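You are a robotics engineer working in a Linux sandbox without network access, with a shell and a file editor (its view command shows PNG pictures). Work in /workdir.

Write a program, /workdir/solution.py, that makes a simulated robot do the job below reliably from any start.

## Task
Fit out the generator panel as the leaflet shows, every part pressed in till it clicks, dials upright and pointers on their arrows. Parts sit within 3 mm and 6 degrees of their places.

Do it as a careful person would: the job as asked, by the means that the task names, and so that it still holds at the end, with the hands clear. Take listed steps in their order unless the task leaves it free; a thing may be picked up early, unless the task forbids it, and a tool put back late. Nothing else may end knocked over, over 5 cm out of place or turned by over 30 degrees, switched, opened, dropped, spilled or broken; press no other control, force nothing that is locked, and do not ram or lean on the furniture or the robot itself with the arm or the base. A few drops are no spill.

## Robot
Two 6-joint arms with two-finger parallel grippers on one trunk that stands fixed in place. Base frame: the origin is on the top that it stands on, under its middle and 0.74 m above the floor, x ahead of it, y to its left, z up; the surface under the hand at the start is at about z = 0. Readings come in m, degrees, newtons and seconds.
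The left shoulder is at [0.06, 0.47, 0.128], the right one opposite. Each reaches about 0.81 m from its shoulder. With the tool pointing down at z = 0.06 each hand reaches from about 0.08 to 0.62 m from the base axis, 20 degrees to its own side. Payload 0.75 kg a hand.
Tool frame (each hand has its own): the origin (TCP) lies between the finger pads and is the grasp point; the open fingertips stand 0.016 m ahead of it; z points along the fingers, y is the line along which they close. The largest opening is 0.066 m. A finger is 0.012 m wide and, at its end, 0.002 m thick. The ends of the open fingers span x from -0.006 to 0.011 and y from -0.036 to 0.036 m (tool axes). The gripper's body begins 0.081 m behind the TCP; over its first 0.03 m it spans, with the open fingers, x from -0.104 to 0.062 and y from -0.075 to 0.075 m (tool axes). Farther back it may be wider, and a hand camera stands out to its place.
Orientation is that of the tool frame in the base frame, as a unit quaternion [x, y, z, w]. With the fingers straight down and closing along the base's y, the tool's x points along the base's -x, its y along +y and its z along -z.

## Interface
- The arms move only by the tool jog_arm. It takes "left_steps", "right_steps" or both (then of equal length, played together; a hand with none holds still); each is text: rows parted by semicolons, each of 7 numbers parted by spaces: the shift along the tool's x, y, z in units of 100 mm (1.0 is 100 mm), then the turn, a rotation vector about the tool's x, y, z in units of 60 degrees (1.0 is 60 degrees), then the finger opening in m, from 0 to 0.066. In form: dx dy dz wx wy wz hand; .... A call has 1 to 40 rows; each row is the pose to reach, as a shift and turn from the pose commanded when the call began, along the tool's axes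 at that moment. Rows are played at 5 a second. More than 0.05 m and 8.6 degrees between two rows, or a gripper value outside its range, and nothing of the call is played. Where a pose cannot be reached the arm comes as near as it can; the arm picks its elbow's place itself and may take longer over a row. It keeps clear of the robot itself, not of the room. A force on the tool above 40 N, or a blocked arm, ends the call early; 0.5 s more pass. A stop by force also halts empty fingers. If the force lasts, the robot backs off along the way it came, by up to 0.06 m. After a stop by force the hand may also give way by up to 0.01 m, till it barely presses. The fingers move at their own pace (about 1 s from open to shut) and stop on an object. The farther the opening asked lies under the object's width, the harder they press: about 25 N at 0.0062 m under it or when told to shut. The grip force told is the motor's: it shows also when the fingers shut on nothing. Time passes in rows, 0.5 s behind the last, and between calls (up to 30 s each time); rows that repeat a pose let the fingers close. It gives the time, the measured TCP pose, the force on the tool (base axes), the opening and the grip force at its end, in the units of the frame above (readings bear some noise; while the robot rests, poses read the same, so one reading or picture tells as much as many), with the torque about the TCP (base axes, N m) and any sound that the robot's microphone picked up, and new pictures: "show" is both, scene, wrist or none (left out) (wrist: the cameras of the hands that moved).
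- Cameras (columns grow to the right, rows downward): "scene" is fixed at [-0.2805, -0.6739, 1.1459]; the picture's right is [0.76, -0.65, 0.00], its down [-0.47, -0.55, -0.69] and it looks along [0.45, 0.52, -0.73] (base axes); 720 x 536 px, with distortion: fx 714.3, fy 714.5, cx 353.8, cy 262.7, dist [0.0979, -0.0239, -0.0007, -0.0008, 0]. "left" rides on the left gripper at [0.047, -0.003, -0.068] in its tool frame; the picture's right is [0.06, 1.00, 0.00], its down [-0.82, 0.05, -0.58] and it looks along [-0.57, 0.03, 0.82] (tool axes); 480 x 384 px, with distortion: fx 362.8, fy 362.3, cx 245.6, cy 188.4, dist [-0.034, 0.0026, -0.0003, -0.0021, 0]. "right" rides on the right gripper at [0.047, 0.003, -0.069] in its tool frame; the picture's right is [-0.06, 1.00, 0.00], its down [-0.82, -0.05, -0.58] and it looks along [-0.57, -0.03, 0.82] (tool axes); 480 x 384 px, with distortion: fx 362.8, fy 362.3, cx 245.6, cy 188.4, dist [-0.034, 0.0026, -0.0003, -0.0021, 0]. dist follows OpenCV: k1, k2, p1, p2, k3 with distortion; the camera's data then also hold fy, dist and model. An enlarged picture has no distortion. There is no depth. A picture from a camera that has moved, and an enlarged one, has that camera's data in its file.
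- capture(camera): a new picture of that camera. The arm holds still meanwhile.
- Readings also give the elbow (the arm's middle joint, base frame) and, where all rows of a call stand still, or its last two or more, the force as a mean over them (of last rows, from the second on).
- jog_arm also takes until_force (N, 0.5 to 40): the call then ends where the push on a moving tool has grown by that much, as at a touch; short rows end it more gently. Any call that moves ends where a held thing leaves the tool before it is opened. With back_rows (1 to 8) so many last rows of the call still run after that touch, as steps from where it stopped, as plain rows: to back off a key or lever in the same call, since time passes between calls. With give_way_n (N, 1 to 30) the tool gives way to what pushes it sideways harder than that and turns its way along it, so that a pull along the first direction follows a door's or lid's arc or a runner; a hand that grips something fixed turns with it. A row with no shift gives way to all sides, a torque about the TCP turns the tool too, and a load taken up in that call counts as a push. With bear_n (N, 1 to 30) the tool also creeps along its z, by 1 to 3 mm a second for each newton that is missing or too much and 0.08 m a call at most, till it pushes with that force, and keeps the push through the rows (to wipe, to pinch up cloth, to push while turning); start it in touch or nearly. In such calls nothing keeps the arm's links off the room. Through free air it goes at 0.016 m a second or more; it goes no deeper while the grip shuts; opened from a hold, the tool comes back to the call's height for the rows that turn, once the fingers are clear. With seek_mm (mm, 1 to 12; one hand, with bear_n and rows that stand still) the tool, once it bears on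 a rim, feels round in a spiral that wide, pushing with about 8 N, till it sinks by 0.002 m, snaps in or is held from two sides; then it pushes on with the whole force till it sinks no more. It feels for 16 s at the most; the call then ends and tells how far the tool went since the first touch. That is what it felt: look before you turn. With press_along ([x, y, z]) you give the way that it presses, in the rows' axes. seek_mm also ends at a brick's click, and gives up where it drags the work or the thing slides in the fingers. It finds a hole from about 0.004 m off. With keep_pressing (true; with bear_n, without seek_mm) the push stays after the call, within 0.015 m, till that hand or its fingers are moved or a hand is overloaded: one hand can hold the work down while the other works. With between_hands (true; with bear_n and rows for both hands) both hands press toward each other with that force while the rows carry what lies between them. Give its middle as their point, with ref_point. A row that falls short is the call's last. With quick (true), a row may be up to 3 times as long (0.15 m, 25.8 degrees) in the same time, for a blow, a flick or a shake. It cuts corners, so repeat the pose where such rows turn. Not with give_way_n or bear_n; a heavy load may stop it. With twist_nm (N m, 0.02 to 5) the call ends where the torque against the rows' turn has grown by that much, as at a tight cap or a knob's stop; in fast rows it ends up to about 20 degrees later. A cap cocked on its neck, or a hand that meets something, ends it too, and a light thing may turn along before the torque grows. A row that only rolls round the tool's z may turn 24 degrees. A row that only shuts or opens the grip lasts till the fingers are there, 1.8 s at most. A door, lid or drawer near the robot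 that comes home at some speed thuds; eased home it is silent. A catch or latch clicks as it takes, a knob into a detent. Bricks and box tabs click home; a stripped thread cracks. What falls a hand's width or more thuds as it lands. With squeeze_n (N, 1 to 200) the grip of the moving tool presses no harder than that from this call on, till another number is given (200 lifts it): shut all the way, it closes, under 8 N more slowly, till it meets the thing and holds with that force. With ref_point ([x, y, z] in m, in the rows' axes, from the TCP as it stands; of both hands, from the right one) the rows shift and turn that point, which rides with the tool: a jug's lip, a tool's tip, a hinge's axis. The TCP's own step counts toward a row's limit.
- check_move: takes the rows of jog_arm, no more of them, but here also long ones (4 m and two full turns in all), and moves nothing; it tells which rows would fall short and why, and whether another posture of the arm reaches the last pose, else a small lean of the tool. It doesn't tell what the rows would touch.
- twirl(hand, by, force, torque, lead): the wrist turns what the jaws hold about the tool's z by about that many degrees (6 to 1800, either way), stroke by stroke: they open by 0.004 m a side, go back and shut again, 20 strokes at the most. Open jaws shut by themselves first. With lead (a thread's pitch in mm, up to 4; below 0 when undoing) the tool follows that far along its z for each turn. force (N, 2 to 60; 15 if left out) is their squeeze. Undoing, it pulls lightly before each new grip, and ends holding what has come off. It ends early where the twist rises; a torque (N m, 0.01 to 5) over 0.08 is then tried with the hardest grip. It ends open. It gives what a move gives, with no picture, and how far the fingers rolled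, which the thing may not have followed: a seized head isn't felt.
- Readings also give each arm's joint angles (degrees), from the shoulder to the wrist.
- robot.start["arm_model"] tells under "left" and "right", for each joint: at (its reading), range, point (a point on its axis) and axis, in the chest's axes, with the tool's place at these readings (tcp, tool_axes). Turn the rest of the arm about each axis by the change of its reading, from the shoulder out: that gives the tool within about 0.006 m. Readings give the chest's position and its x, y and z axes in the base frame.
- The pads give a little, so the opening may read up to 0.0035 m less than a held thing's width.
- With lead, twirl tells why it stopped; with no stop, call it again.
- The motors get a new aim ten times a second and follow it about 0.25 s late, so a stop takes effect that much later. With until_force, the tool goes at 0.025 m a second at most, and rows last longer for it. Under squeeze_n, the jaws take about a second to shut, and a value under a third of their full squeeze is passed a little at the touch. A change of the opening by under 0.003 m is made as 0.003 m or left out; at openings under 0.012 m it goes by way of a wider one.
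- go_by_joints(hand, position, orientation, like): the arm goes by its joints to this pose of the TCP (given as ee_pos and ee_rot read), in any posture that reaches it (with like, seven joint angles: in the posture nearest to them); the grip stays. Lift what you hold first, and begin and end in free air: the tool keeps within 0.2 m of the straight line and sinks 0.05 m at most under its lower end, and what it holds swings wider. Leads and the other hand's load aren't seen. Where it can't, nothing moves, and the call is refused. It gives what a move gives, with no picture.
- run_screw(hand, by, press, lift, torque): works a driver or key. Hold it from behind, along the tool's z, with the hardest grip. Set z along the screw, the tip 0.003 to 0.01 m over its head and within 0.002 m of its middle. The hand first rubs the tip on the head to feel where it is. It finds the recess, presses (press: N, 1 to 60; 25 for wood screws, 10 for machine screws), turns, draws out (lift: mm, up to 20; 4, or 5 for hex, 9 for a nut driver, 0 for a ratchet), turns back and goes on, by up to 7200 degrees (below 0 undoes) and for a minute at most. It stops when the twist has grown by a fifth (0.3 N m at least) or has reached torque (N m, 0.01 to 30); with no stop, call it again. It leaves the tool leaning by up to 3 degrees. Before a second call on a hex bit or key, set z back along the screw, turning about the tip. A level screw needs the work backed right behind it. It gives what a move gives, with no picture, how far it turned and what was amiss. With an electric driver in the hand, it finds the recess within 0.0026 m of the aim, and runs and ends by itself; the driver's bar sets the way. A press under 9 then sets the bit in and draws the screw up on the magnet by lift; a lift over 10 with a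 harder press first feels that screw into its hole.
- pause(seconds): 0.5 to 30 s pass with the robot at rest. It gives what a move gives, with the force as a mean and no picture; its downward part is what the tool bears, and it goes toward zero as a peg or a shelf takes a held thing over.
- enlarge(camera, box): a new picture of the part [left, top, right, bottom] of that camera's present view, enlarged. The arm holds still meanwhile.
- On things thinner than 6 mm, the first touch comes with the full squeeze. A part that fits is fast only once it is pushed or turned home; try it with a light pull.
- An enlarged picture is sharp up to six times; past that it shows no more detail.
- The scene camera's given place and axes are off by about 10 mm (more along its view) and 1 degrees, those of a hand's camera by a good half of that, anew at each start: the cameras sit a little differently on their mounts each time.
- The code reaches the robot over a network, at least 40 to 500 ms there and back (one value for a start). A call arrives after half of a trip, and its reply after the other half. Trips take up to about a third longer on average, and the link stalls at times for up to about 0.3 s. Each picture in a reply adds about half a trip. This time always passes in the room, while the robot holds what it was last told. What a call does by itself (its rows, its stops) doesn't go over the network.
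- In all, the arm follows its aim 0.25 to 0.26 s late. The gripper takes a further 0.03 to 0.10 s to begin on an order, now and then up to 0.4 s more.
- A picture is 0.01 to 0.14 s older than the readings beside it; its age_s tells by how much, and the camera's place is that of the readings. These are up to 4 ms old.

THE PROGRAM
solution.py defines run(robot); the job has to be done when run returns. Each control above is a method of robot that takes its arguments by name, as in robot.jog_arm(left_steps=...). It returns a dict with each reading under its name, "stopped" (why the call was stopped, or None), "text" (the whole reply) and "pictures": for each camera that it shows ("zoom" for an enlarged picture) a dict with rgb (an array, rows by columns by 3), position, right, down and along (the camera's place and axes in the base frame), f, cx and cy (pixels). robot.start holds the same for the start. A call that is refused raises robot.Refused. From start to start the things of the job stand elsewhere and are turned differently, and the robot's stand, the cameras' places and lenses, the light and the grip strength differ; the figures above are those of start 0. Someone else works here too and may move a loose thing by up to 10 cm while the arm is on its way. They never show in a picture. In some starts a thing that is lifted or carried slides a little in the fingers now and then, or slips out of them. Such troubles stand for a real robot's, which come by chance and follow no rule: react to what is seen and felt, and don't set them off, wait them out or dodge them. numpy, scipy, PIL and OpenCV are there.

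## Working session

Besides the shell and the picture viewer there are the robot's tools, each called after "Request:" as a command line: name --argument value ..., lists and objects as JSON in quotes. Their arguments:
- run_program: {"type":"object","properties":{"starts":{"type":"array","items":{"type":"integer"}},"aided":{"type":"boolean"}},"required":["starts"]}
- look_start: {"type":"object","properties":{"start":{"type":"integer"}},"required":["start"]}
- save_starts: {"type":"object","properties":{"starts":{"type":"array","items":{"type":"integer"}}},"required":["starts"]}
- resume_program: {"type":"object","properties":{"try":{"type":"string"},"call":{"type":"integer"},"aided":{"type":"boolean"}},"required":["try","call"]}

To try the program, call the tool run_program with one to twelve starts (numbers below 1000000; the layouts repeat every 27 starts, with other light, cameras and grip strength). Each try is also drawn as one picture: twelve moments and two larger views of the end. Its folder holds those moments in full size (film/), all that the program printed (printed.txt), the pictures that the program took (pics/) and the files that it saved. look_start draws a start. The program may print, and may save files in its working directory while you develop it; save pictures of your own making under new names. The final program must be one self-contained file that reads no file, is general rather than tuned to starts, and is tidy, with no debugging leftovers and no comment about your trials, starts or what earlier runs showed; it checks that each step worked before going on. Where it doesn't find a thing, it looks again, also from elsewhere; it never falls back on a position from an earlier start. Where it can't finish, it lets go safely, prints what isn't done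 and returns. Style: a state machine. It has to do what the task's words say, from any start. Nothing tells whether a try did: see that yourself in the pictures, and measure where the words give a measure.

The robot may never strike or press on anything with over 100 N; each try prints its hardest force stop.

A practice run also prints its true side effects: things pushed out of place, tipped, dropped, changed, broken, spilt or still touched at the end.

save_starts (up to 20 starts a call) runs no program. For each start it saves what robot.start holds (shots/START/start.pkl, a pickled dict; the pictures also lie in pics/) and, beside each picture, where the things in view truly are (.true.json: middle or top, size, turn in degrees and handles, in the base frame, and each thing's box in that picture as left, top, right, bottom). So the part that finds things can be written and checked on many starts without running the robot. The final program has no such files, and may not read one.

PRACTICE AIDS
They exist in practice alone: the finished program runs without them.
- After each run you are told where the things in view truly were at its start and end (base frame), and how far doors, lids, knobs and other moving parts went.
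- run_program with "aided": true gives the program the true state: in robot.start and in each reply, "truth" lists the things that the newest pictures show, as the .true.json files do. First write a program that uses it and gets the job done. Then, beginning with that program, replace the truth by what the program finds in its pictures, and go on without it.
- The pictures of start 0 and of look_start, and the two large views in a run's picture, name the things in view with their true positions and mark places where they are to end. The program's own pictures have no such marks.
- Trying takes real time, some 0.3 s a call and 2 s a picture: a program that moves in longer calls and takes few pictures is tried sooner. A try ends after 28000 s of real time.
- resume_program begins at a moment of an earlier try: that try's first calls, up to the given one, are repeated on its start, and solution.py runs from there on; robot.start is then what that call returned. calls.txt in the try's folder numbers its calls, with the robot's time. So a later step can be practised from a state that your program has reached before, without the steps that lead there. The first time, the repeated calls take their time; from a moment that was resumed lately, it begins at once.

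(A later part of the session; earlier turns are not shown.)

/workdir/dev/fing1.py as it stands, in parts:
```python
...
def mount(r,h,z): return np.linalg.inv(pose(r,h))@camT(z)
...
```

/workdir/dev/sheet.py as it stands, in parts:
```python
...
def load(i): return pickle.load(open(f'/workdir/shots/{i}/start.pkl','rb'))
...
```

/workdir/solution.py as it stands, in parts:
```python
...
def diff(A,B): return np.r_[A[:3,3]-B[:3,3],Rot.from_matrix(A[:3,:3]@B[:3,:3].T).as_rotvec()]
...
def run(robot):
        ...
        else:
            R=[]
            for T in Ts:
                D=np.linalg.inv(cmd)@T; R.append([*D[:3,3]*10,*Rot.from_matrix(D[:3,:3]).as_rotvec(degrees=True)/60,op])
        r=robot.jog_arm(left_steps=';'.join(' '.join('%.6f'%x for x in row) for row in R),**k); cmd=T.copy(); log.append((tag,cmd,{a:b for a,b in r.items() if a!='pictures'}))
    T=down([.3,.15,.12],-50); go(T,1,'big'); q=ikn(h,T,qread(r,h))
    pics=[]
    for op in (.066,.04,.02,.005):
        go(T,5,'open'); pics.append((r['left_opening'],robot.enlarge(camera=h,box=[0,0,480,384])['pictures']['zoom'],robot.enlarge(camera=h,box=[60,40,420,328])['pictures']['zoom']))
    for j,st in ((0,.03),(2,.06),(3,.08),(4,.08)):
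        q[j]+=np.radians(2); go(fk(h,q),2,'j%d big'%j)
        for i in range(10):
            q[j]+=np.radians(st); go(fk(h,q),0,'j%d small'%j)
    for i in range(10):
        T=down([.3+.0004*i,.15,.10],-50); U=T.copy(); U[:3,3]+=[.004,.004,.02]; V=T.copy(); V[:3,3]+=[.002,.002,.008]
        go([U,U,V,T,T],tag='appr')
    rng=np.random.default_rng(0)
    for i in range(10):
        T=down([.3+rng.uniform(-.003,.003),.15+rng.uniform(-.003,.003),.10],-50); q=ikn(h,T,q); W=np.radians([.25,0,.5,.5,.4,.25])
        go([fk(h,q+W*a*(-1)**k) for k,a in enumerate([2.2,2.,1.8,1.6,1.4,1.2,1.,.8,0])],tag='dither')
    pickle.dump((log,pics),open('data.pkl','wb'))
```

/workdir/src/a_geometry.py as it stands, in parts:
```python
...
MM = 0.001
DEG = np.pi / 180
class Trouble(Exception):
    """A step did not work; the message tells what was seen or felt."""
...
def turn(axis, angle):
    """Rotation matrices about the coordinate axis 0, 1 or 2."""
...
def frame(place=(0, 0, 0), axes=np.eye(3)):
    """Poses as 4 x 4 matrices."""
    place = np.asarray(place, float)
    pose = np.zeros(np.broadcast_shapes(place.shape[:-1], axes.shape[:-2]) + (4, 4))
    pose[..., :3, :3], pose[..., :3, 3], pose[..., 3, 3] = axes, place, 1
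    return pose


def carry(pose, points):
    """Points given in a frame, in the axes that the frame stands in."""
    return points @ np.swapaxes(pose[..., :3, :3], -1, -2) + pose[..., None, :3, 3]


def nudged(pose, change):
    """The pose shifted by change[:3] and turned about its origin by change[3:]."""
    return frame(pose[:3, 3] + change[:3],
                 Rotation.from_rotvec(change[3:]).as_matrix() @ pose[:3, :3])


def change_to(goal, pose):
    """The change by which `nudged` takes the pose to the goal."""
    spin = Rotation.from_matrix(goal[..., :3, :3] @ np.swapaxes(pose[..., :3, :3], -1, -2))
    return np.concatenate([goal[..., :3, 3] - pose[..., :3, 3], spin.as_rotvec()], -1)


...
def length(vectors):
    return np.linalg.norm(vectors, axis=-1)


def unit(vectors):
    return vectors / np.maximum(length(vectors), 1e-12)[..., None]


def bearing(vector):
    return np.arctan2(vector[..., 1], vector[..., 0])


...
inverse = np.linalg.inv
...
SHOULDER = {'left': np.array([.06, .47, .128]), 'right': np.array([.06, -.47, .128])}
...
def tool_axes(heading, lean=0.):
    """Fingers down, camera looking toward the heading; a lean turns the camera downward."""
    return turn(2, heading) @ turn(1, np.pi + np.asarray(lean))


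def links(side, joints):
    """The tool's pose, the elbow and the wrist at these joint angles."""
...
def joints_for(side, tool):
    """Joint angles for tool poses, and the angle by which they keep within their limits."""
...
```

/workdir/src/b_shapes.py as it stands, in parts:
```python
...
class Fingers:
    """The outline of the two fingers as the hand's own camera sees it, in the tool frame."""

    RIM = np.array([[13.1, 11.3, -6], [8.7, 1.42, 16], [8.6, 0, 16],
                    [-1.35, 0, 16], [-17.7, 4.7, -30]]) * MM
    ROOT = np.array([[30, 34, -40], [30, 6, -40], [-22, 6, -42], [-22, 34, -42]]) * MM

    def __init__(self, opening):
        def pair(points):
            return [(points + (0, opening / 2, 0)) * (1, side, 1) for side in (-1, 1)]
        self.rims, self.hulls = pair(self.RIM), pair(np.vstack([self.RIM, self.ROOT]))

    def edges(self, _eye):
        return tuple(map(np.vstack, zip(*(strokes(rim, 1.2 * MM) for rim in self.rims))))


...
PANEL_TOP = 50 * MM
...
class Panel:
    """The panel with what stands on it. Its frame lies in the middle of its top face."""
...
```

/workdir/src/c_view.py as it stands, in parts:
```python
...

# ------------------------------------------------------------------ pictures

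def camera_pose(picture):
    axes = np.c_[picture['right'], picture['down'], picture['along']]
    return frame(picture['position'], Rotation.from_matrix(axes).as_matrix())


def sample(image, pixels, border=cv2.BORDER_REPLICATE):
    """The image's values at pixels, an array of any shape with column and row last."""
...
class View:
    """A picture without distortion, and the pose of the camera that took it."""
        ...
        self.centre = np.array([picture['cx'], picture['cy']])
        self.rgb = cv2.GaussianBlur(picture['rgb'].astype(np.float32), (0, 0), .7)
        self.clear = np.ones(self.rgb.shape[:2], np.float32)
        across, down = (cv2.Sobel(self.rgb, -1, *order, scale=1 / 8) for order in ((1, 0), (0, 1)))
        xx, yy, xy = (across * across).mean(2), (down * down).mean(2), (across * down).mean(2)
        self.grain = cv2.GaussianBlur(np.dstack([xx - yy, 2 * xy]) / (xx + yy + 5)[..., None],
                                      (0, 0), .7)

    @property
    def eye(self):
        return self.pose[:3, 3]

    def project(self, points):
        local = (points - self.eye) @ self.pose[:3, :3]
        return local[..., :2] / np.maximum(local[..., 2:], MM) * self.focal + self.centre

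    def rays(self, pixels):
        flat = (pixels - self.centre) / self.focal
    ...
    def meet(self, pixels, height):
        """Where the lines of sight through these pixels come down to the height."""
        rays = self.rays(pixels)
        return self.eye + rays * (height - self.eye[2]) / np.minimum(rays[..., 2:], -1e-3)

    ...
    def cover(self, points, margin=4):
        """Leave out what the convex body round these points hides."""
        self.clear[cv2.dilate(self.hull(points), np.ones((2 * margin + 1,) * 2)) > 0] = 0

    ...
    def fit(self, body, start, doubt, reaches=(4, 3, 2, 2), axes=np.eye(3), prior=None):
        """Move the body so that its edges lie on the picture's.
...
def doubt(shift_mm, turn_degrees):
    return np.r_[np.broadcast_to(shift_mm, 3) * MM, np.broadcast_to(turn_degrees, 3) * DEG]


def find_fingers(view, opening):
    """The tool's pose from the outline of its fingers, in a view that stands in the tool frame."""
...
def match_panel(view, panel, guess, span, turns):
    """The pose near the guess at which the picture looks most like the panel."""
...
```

```bash
cd /workdir && python3 - <<'E'
import re
s=open('src/b_shapes.py').read()
s=s.replace("""    RIM = np.array([[13.1, 11.3, -6], [8.7, 1.42, 16], [8.6, 0, 16],
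                    [-1.35, 0, 16], [-17.7, 4.7, -30]]) * MM""","""    RIM = np.array([[13.2, 11.34, -6.1], [8.82, 1.42, 15.93], [8.73, 0, 15.93],
                    [-1.22, 0, 16.01], [-17.97, 4.72, -29.86]]) * MM""")
open('src/b_shapes.py','w').write(s)
E
cat > src/e_room.py <<'E'
from c_view import *  # build: drop


# ---------------------------------------------------------------------- room

CELL = 2.5 * MM
CORNER = np.array([-.16, -.72])
PLACES = np.stack(np.broadcast_arrays(CORNER[0] + CELL * np.arange(400)[:, None],
                                      CORNER[1] + CELL * np.arange(600), 0.), -1).astype(np.float32)
LEVELS = np.r_[0:96:4, 96:420:12] * MM
FARTHEST = 70 * MM
BOARD_SLOPE, BOARD_TOP = 2.1, .29

# Balls that make up the hand: x, y, z in the tool frame and radius, in mm.
# A finger's y counts from its pad; the body's radii include a margin.
FINGER_BALLS = np.array([
    (-4, 1.5, 14, 2), (2, 1.5, 14, 2), (8, 1.5, 14, 2), (-5, 3, 4, 3), (11, 3, 4, 3),
    (-8, 6, -8, 5), (13, 6, -8, 5), (-11, 10, -20, 7), (16, 10, -20, 7), (-13, 14, -34, 10),
    (20, 14, -34, 10), (-12, 18, -48, 13), (21, 18, -48, 13), (2, 18, -62, 18)]) * MM
BODY_BALLS = np.array(
    [(6, y, -88, 30) for y in (-60, -30, 0, 30, 60)]
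    + [(x, y, z, 22) for x, z in ((-95, -114), (-68, -124)) for y in (-12, 12)]
    + [(52, 0, -76, 19), (-15, 0, -122, 42), (0, 0, -165, 48), (0, 0, -200, 48)]) * MM
FOREARM_RADIUS = 45 * MM


def mounts():
    """The heights of the robot's own feet and post."""
    heights = np.where(length(PLACES[..., :2]) < 52 * MM, .05, 0)
    heights[length(PLACES[..., :2]) < 36 * MM] = LEVELS[-1]
    for shoulder in SHOULDER.values():
        away = PLACES[..., :2] - shoulder[:2]
        heights[length(away) < .11] = .03
        heights[(away[..., 0] < 0) & (np.abs(away[..., 1]) < .055)] = .08
        heights[length(away) < .075] = .16
    return heights


def board_heights(foot, angle, left, right):
    """The heights of a leaflet that leans back from a line through (foot, 0)."""
    behind = (PLACES[..., 0] - foot) * np.cos(angle) + PLACES[..., 1] * np.sin(angle)
    along = PLACES[..., 1] * np.cos(angle) - (PLACES[..., 0] - foot) * np.sin(angle)
    return np.clip(behind * BOARD_SLOPE, 0, BOARD_TOP) * ((along < left) & (along > right))


def cells(points):
    """The map's row and column at each point."""
    index = ((points[..., :2] - CORNER) / CELL + .5).astype(int)
    return tuple(np.clip(index[..., k], 0, PLACES.shape[k] - 1) for k in (0, 1))


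def stamp(heights, points):
    """Raise the map under the convex body round these points to its top."""
    mask = np.zeros(heights.shape, np.uint8)
    cv2.fillConvexPoly(mask, cv2.convexHull(np.stack(cells(points)[::-1], -1).astype(np.int32)), 1)
    np.maximum(heights, mask * points[:, 2].max(), out=heights)


class Room:
    """Tells how far places and arms are from what stands on the table."""

    def __init__(self, heights):
        flat = [cv2.distanceTransform((heights <= level).astype(np.uint8), cv2.DIST_L2, 5)
                for level in LEVELS]
        flat = [np.clip((layer - .5) * np.float32(CELL), 0, FARTHEST) ** 2 for layer in flat]
        self.gaps = np.empty((len(LEVELS),) + heights.shape, np.uint8)
        for k, level in enumerate(LEVELS):
            nearest = flat[k].copy()
            for under in range(k):
                rise = np.float32(level - LEVELS[under + 1])
                if rise < FARTHEST:
                    np.minimum(nearest, flat[under] + rise ** 2, out=nearest)
            self.gaps[k] = np.sqrt(nearest) / MM + .5

    def gap(self, points):
        level = np.maximum(np.searchsorted(LEVELS, points[..., 2]) - 1, 0)
        return self.gaps[(level, *cells(points))] * MM

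    def clearance(self, side, joints, opening, load=np.zeros((0, 4))):
        """How near the arm, with a load of balls in its hand, comes to anything."""
        tool, elbow, wrist = links(side, joints)
        finger = FINGER_BALLS + (0, opening / 2, 0, 0)
        balls = np.vstack([BODY_BALLS, finger, finger * (1, -1, 1, 1), load])
        centres = carry(tool, balls[:, :3])
        nearest = (self.gap(centres) - balls[:, 3]).min(-1)
        table = (centres[..., :len(BODY_BALLS), 2] - BODY_BALLS[:, 3]).min(-1)
        forearm = wrist[..., None, :] + np.c_[[.2, .4, .6]] * (elbow - wrist)[..., None, :]
        return np.min([nearest, table, self.gap(forearm).min(-1) - FOREARM_RADIUS], 0)


def densely(path, step=1.5 * DEG):
    """The path through joint space, filled in."""
    pieces = [np.linspace(a, b, 2 + int(np.abs(b - a).max() / step))[1:]
              for a, b in zip(path, path[1:])]
    return np.vstack([path[0]] + pieces)


def aloft(side, joints, height, reach):
    """The nearest posture with the tool at least that high and at most that far out."""
    tool = links(side, joints)[0]
    tool[2, 3] = max(tool[2, 3], height)
    out = unit((tool[:3, 3] - SHOULDER[side]) * (1, 1, 0))
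    far = (tool[:3, 3] - SHOULDER[side]) @ out
    ins = max(0, far - reach) + np.arange(0, .15, .01)
    options, margins = joints_for(side, frame(-ins[:, None] * out) @ tool)
    usable = (margins > 0) & (np.abs(options - joints).max(1) < 80 * DEG)
    return options[usable.argmax()] if usable.any() else joints


def route(room, side, start, goal, opening, load):
    """A short way through joint space that keeps clear of everything."""
    ways = [[start, goal]] + [
        [start, aloft(side, start, height, reach), aloft(side, goal, height, reach), goal]
        for reach in (.6, .42, .3) for height in (.12, .16, .21, .27)]
    best = -np.inf, None
    for way in ways:
        path = densely(way)
        gaps = room.clearance(side, path, opening, load)
        tips = links(side, path)[0][:, :3, 3]
        wanted = np.minimum.reduce([np.full(len(path), 20 * MM)] + [
            gaps[end] - 3 * MM + .12 * length(tips - tips[end]) for end in (0, -1)])
        shortfall = min((gaps - wanted).min(), tips[:, 2].min() - tips[[0, -1], 2].min() + .01)
        if shortfall >= 0:
            return way
        if shortfall > best[0] and gaps.min() >= min(gaps[0], gaps[-1], 8 * MM) - 2 * MM:
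            best = shortfall, way
    if best[1] is None:
        raise Trouble(f'no free way for the {side} arm')
    return best[1]
E
cat > src/f_arm.py <<'E'
from e_room import *  # build: drop


# ---------------------------------------------------------------------- arms

WIDE_OPEN = 66 * MM
ERROR_DOUBT = np.array([[1.2, .6, .4, 2.5, 1.5, 1.5], [.3, .3, .3, .5, .5, .3]]) * DEG
MIDDLE = np.array([0, 10, 90, 0, 80, 0]) * DEG


class Arm:
    """One arm with its camera. Poses and joints are true ones unless named `read` or `aim`."""

    def __init__(self, robot, side):
        self.robot, self.side = robot, side
        self.errors = np.zeros_like(ERROR_DOUBT)
        self.note(robot.start)
        self.aim, self.grip = self.read.copy(), WIDE_OPEN
        self.told_mount = (inverse(links(side, self.read)[0])
                           @ camera_pose(robot.start['pictures'][side]))
        self.mount = self.told_mount

    def note(self, reply):
        tool = frame(reply[self.side + '_ee_pos'],
                     Rotation.from_quat(reply[self.side + '_ee_rot']).as_matrix())
        self.read, self.opening = joints_for(self.side, tool)[0], reply[self.side + '_opening']
        self.reply = reply

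    def true(self, read, errors=None):
        """The joints' true angles at these readings."""
        offset, slope = self.errors if errors is None else errors
        return read + offset + slope * (read - MIDDLE)

    def reading(self, joints):
        return 2 * joints - self.true(2 * joints - self.true(joints)) + self.true(joints) * 0 \
            if False else (joints - self.errors[0] + self.errors[1] * MIDDLE) / (1 + self.errors[1])

    @property
    def joints(self):
        return self.true(self.read)

    @property
    def tool(self):
        return links(self.side, self.joints)[0]

    def rows(self, aims):
        poses = inverse(links(self.side, self.aim)[0]) @ links(self.side, aims)[0]
        turns = Rotation.from_matrix(poses[:, :3, :3]).as_rotvec()
        count = min(40, 1 + np.argmax(np.r_[length(turns) > 110 * DEG, True]), len(aims))
        table = np.c_[poses[:, :3, 3] / .1, turns / (60 * DEG), np.full(len(aims), self.grip)]
        return count, ';'.join(' '.join(f'{x:.6f}' for x in row) for row in table[:count])

    def play(self, aims, **options):
        """Send the arm through these aims, one to a row. Tells whether it ran to the end."""
        while len(aims):
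            count, text = self.rows(aims)
            self.note(self.robot.jog_arm(**{self.side + '_steps': text}, **options))
            if self.reply['stopped'] or 'out of reach' in self.reply['text']:
                self.aim = self.read.copy()
                return False
            self.aim, aims = aims[count - 1], aims[count:]
        return True

    def paced(self, aims, speed):
        """Rows along the aims at that speed, easing in and out."""
        path = densely([self.aim, *aims], .5 * DEG)
        tools = links(self.side, path)[0]
        steps = change_to(tools[1:], tools[:-1])
        effort = np.maximum.reduce([length(steps[:, :3]) * 5 / speed, length(steps[:, 3:]) / (7 * DEG),
                                    np.abs(np.diff(path, axis=0)).max(1) / (8 * DEG)])
        clock = np.r_[0, np.cumsum(effort + 1e-9)]
        count = int(clock[-1] + 1.2) + 1
        shares = np.minimum(1, .4 * np.minimum(np.arange(count) + 1, np.arange(count, 0, -1)))
        while shares.sum() < clock[-1]:
            shares = np.insert(shares, len(shares) // 2, 1)
        ticks = np.cumsum(shares) / shares.sum() * clock[-1]
        return np.stack([np.interp(ticks, clock, column) for column in path.T], 1)

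    def follow(self, path, speed=.22):
        """Go through these true joint angles."""
        if not self.play(self.paced([self.reading(joints) for joints in path], speed)):
            raise Trouble(f'the {self.side} arm was stopped: {self.reply["stopped"] or "out of reach"}')

    def set_grip(self, opening, **options):
        self.grip = opening
        self.play(np.tile(self.aim, (1, 1)), **options)

    def picture(self, box=(0, 0, 480, 384)):
        """An undistorted picture, and the joints' readings that go with it."""
        picture = self.robot.enlarge(camera=self.side, box=list(box))['pictures']['zoom']
        self.read = joints_for(self.side, camera_pose(picture) @ inverse(self.told_mount))[0]
        return picture

    def look(self, box=(0, 0, 480, 384)):
        view = View(self.picture(box), self.tool @ self.mount)
        for hull in Fingers(self.opening).hulls:
            view.cover(carry(self.tool, hull), 3)
        return view

    def viewpoints(self, room, targets, distance, leans):
        """Free postures from which the camera faces one of the targets, with the camera's poses."""
        axes = tool_axes(np.arange(0, 360, 30)[:, None] * DEG, np.array(leans) * DEG).reshape(-1, 3, 3)
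        ahead = self.mount[:3, 3] + distance * unit(self.mount[:3, 2] - .1 * self.mount[:3, 1])
        tools = frame(np.asarray(targets)[:, None] - axes @ ahead, axes).reshape(-1, 4, 4)
        joints, margins = joints_for(self.side, tools)
        joints, tools = joints[margins > 2 * DEG], tools[margins > 2 * DEG]
        free = room.clearance(self.side, joints, WIDE_OPEN) > 18 * MM
        return joints[free], tools[free] @ self.mount

    def effort(self, joints):
        """Roughly the seconds that it takes to get to these postures."""
        return np.abs(joints - self.joints).max(-1) / (35 * DEG) + 1


def calibrate(arms, sightings, panel_pose):
    """Find the joints' errors and the panel's pose that explain all sightings of the panel."""
    def unpack(x):
        pose = nudged(panel_pose, np.r_[x[:2], 0, 0, 0, x[2]])
        return pose, dict(zip(arms, x[3:].reshape(len(arms), *ERROR_DOUBT.shape) * ERROR_DOUBT))

    def misfit(x):
        pose, errors = unpack(x)
        terms = [x[:3] / (.03, .03, .1), x[3:]]
        for side, read, seen, weight in sightings:
            arm = arms[side]
            camera = links(side, arm.true(read, errors[side]))[0] @ arm.mount
            term = weight @ change_to(camera @ seen, pose)
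            terms.append(term / (1 + term @ term / 25) ** .25)
        return np.concatenate(terms)

    first = np.r_[0, 0, 0, np.ravel([arm.errors / ERROR_DOUBT for arm in arms.values()])]
    pose, errors = unpack(least_squares(misfit, first, x_scale='jac').x)
    for side, arm in arms.items():
        arm.errors = errors[side]
    return pose
E
python3 - <<'E'
s=open('/workdir/src/f_arm.py').read()
a=s.index("        return 2 * joints - self.true("); b=s.index("    @property\n    def joints")
s=s[:a]+"        return (joints - self.errors[0] + self.errors[1] * MIDDLE) / (1 + self.errors[1])\n\n"+s[b:]
open('/workdir/src/f_arm.py','w').write(s)
E
cat > dev/x_collect.py <<'E'
from f_arm import *  # build: drop
import pickle, time
def run(robot):
    LOG=open('log.txt','w'); T0=time.time()
    def log(*a): print('%.0f'%(time.time()-T0),*a,file=LOG,flush=True)
    np.set_printoptions(suppress=True,precision=2,linewidth=170)
    arms={s:Arm(robot,s) for s in ('right','left')}; panel=Panel(); D=dict(cal=[],sur=[],close=[],moves=[],scene=[])
    base=np.maximum(mounts(),board_heights(.48,0,1,-1)); room=Room(base); NO=np.zeros((0,4))
    def go(arm,q):
        arm.follow(route(room,arm.side,arm.joints,q,WIDE_OPEN,NO)[1:]); D['moves'].append((arm.side,arm.aim,arm.read))
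    def park(arm): go(arm,joints_for(arm.side,frame(SHOULDER[arm.side]+(.2,0,.11),tool_axes(0.)))[0])
    for a in arms.values(): park(a)
    z=robot.enlarge(camera='scene',box=[0,0,720,536])['pictures']['zoom']; v=View(z,camera_pose(z)); D['scene'].append(z)
    g=match_panel(v,panel,frame((.3,.1,PANEL_TOP)),.25,np.arange(0,360,5)*DEG)
    T,I,sh=v.fit(panel,g,doubt((20,20,15),(1,1,5)),(6,4,3,2,2)); log('scene',sh,T[:3,3])
    panel.pose=frame((*v.meet(v.project(T[:3,3]),PANEL_TOP)[:2],PANEL_TOP),turn(2,bearing(T[:3,0])))
    def mk(things=()):
        h=base.copy(); stamp(h,carry(panel.pose,panel.corners)+(0,0,.016)); h[(PLACES[...,1]<-.2)&(h<.08)]=.08; h=np.maximum(h,.05); return Room(h)
    room=mk(); sightings=[]
    for side in ('left','right'):
        arm=arms[side]; used=[]
        for k in range(8):
            targets=carry(panel.pose,np.array([(x,y,0) for x in (-.07,0,.07) for y in (-.03,.03)]))
            J,C=map(np.concatenate,zip(*[arm.viewpoints(room,targets,d,(-15,0,15,30)) for d in ((.27,.32) if k==0 else (.18,.23,.29))]))
            steep=-C[:,2,2]
            if k==0: gain=steep*10-arm.effort(J)*.2
            else: gain=np.min([length((J-u)*(2,1.5,1,1.5,1,.5)) for u in used],0)*3+steep*3-arm.effort(J)*.4
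            q=J[gain.argmax()]; used.append(q); go(arm,q)
            if k==0:
                z=arm.picture(); T,I,sh=find_fingers(View(z,arm.told_mount),arm.opening); arm.mount=inverse(T)@arm.told_mount; log(side,'fingers',change_to(T,np.eye(4))/doubt(1,1),sh)
            z=arm.picture(); v=View(z,arm.tool@arm.mount)
            for hull in Fingers(arm.opening).hulls: v.cover(carry(arm.tool,hull),3)
            g=match_panel(v,panel,panel.pose,.07,np.arange(-6,7,2)*DEG)
            T,I,sh=v.fit(panel,g,doubt(15,3),(14,10,7,5,4,3,2,2))
            log(side,k,len(J),np.degrees(q).round(),'share %.2f'%sh,change_to(T,panel.pose)/doubt(1,1))
            D['cal'].append((side,arm.read,z,arm.mount,inverse(v.pose)@T,I,sh))
            if sh>.6:
                W=np.linalg.cholesky(inverse(inverse(I)+np.diag(doubt(.25,.08)**2))).T
                sightings.append((side,arm.read,inverse(v.pose)@T,W)); panel.pose=calibrate(arms,sightings,panel.pose)
        log(side,arm.errors/DEG); park(arm)
    truth=robot.start.get('truth'); D['truth']=truth; D['panel']=panel.pose; D['errors']={s:a.errors for s,a in arms.items()}; D['mount']={s:a.mount for s,a in arms.items()}
    log('panel',panel.pose[:3,3]*1000,bearing(panel.pose[:3,0])/DEG); room=mk()
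    spots=PLACES[56:340:8,160:545:8].reshape(-1,3).astype(float)
    h=mounts(); stamp(h,carry(panel.pose,panel.corners)); spots=spots[h[cells(spots)]==0]; spots=spots[~((spots[:,0]>.5)&(abs(spots[:,1]-.17)<.2))]
    todo=np.ones(len(spots),bool)
    for side in ('right','left'):
        arm=arms[side]; targets=PLACES[70:340:28,170:540:28].reshape(-1,3).astype(float)
        J,C=arm.viewpoints(room,targets,.29,(-15,0,18,35)); v=arm.look()
        clear=cv2.erode(v.clear,np.ones((41,41)),borderValue=0)
        L=np.einsum('cji,csj->csi',C[:,:3,:3],spots-C[:,None,:3,3]); px=L[...,:2]/np.maximum(L[...,2:],MM)*v.focal+v.centre
        down=-unit(spots-C[:,None,:3,3])[...,2]
        cov=(sample(clear,px,cv2.BORDER_CONSTANT)>.99)&(down>np.cos(40*DEG))
        mine=(spots[:,1]<.03) if side=='right' else np.ones(len(spots),bool)
        for k in range(14):
            gain=(cov[:,todo&mine]).sum(1); i=(gain/(arm.effort(J)+4)).argmax()
            if gain[i]<3: break
            go(arm,J[i]); z=arm.picture(); D['sur'].append((side,arm.tool,z)); todo&=~cov[i]; log('survey',side,gain[i],todo.sum(),np.degrees(J[i]).round())
        for t in truth or []:
            if 'panel' in t['name'] and 'bulb' not in t['name']: continue
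            c=np.array(t['centre'])
            if (c[1]<0)!=(side=='right'): continue
            J,C=arm.viewpoints(room,[c],.17,(-20,0,20))
            if len(J)==0: log('no view',t['name']); continue
            go(arm,J[(arm.effort(J)*.1+C[:,2,2]).argmin()]); z=arm.picture(); D['close'].append((side,arm.tool,z,t))
            v=View(z,arm.tool@arm.mount); p=v.project(c); p=np.clip(p,(96,77),(384,307)); z=arm.picture([p[0]-96,p[1]-77,p[0]+96,p[1]+77]); D['close'].append((side,arm.tool,z,t))
        park(arm)
    log('end',arm.reply['time_s'])
    pickle.dump(D,open('data.pkl','wb'))
E
cat > dev/build.py <<'E'
import sys,glob
fs=sorted(glob.glob('/workdir/src/*.py'))
extra=sys.argv[1:]
if extra and extra[0].startswith('-'): fs=[f for f in fs if f.split('/')[-1][0] in extra[0]]; extra=extra[1:]
s=''.join(''.join(l for l in open(f) if '# build: drop' not in l) for f in fs+extra)
open('/workdir/solution.py','w').write(s); compile(s,'solution.py','exec'); print(len(s.splitlines()),'lines')
E
python3 dev/build.py dev/x_collect.py
cat > dev/t_room.py <<'E'
import sys; sys.path[:0]=['src','dev']
from f_arm import *
import time,pickle
np.set_printoptions(suppress=True,precision=2,linewidth=170)
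t=time.time(); room=Room(np.maximum(mounts(),board_heights(.48,0,1,-1))); print(time.time()-t)
class R: pass
for s in range(27):
    r=R(); r.start=pickle.load(open(f'shots/{s}/start.pkl','rb'))
    for side in ('left','right'):
        a=Arm(r,side); q=joints_for(side,frame(SHOULDER[side]+(.2,0,.11),tool_axes(0.)))
        w=route(room,side,a.joints,q[0],.066,np.zeros((0,4))); 
        if s<8: print(s,side,a.tool[:3,3],np.degrees(q[0]),len(w),len(a.paced(w[1:],.22)),room.clearance(side,a.joints,.066))
print(a.rows(a.paced(w[1:],.22)))
E
python3 dev/t_room.py
```

```text
754 lines
0.20674586296081543
0 left [0.28 0.39 0.28] [  0.   -30.17 116.25   0.    93.92   0.  ] 2 5 0.022000000000000006
0 right [ 0.4  -0.47  0.2 ] [  0.   -30.17 116.25   0.    93.92   0.  ] 2 5 0.022000000000000006
1 left [0.31 0.28 0.31] [  0.   -30.17 116.25   0.    93.92   0.  ] 2 7 0.022000000000000006
1 right [ 0.29 -0.01  0.23] [  0.   -30.17 116.25   0.    93.92   0.  ] 2 14 0.022000000000000006
2 left [0.31 0.43 0.31] [  0.   -30.17 116.25   0.    93.92   0.  ] 2 5 0.022000000000000006
2 right [ 0.4  -0.47  0.2 ] [  0.   -30.17 116.25   0.    93.92   0.  ] 2 5 0.022000000000000006
3 left [0.3  0.42 0.28] [  0.   -30.17 116.25   0.    93.92   0.  ] 2 4 0.022000000000000006
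3 right [ 0.29 -0.    0.23] [  0.   -30.17 116.25   0.    93.92   0.  ] 2 15 0.022000000000000006
4 left [0.41 0.4  0.25] [  0.   -30.17 116.25   0.    93.92   0.  ] 2 6 0.022000000000000006
4 right [ 0.29 -0.    0.23] [  0.   -30.17 116.25   0.    93.92   0.  ] 2 15 0.022000000000000006
5 left [0.35 0.23 0.25] [  0.   -30.17 116.25   0.    93.92   0.  ] 2 8 0.022000000000000006
5 right [ 0.28 -0.09  0.28] [  0.   -30.17 116.25   0.    93.92   0.  ] 2 12 0.022000000000000006
6 left [0.27 0.32 0.36] [  0.   -30.17 116.25   0.    93.92   0.  ] 2 7 0.022000000000000006
6 right [ 0.4  -0.47  0.2 ] [  0.   -30.17 116.25   0.    93.92   0.  ] 2 5 0.022000000000000006
7 left [0.39 0.36 0.23] [  0.   -30.17 116.25   0.    93.92   0.  ] 2 6 0.022000000000000006
7 right [ 0.29 -0.01  0.23] [  0.   -30.17 116.25   0.    93.92   0.  ] 2 15 0.022000000000000006
(5, '0.155631 0.000155 -0.070019 -0.000219 -0.001106 0.000473 0.066000;0.475885 0.000707 -0.185790 -0.000666 -0.003351 0.001408 0.066000;0.881083 0.001834 -0.280966 -0.001231 -0.006169 0.002535 0.066000;1.203208 0.003066 -0.317285 -0.001684 -0.008422 0.003400 0.066000;1.362286 0.003784 -0.322396 -0.001910 -0.009549 0.003820 0.066000')
```

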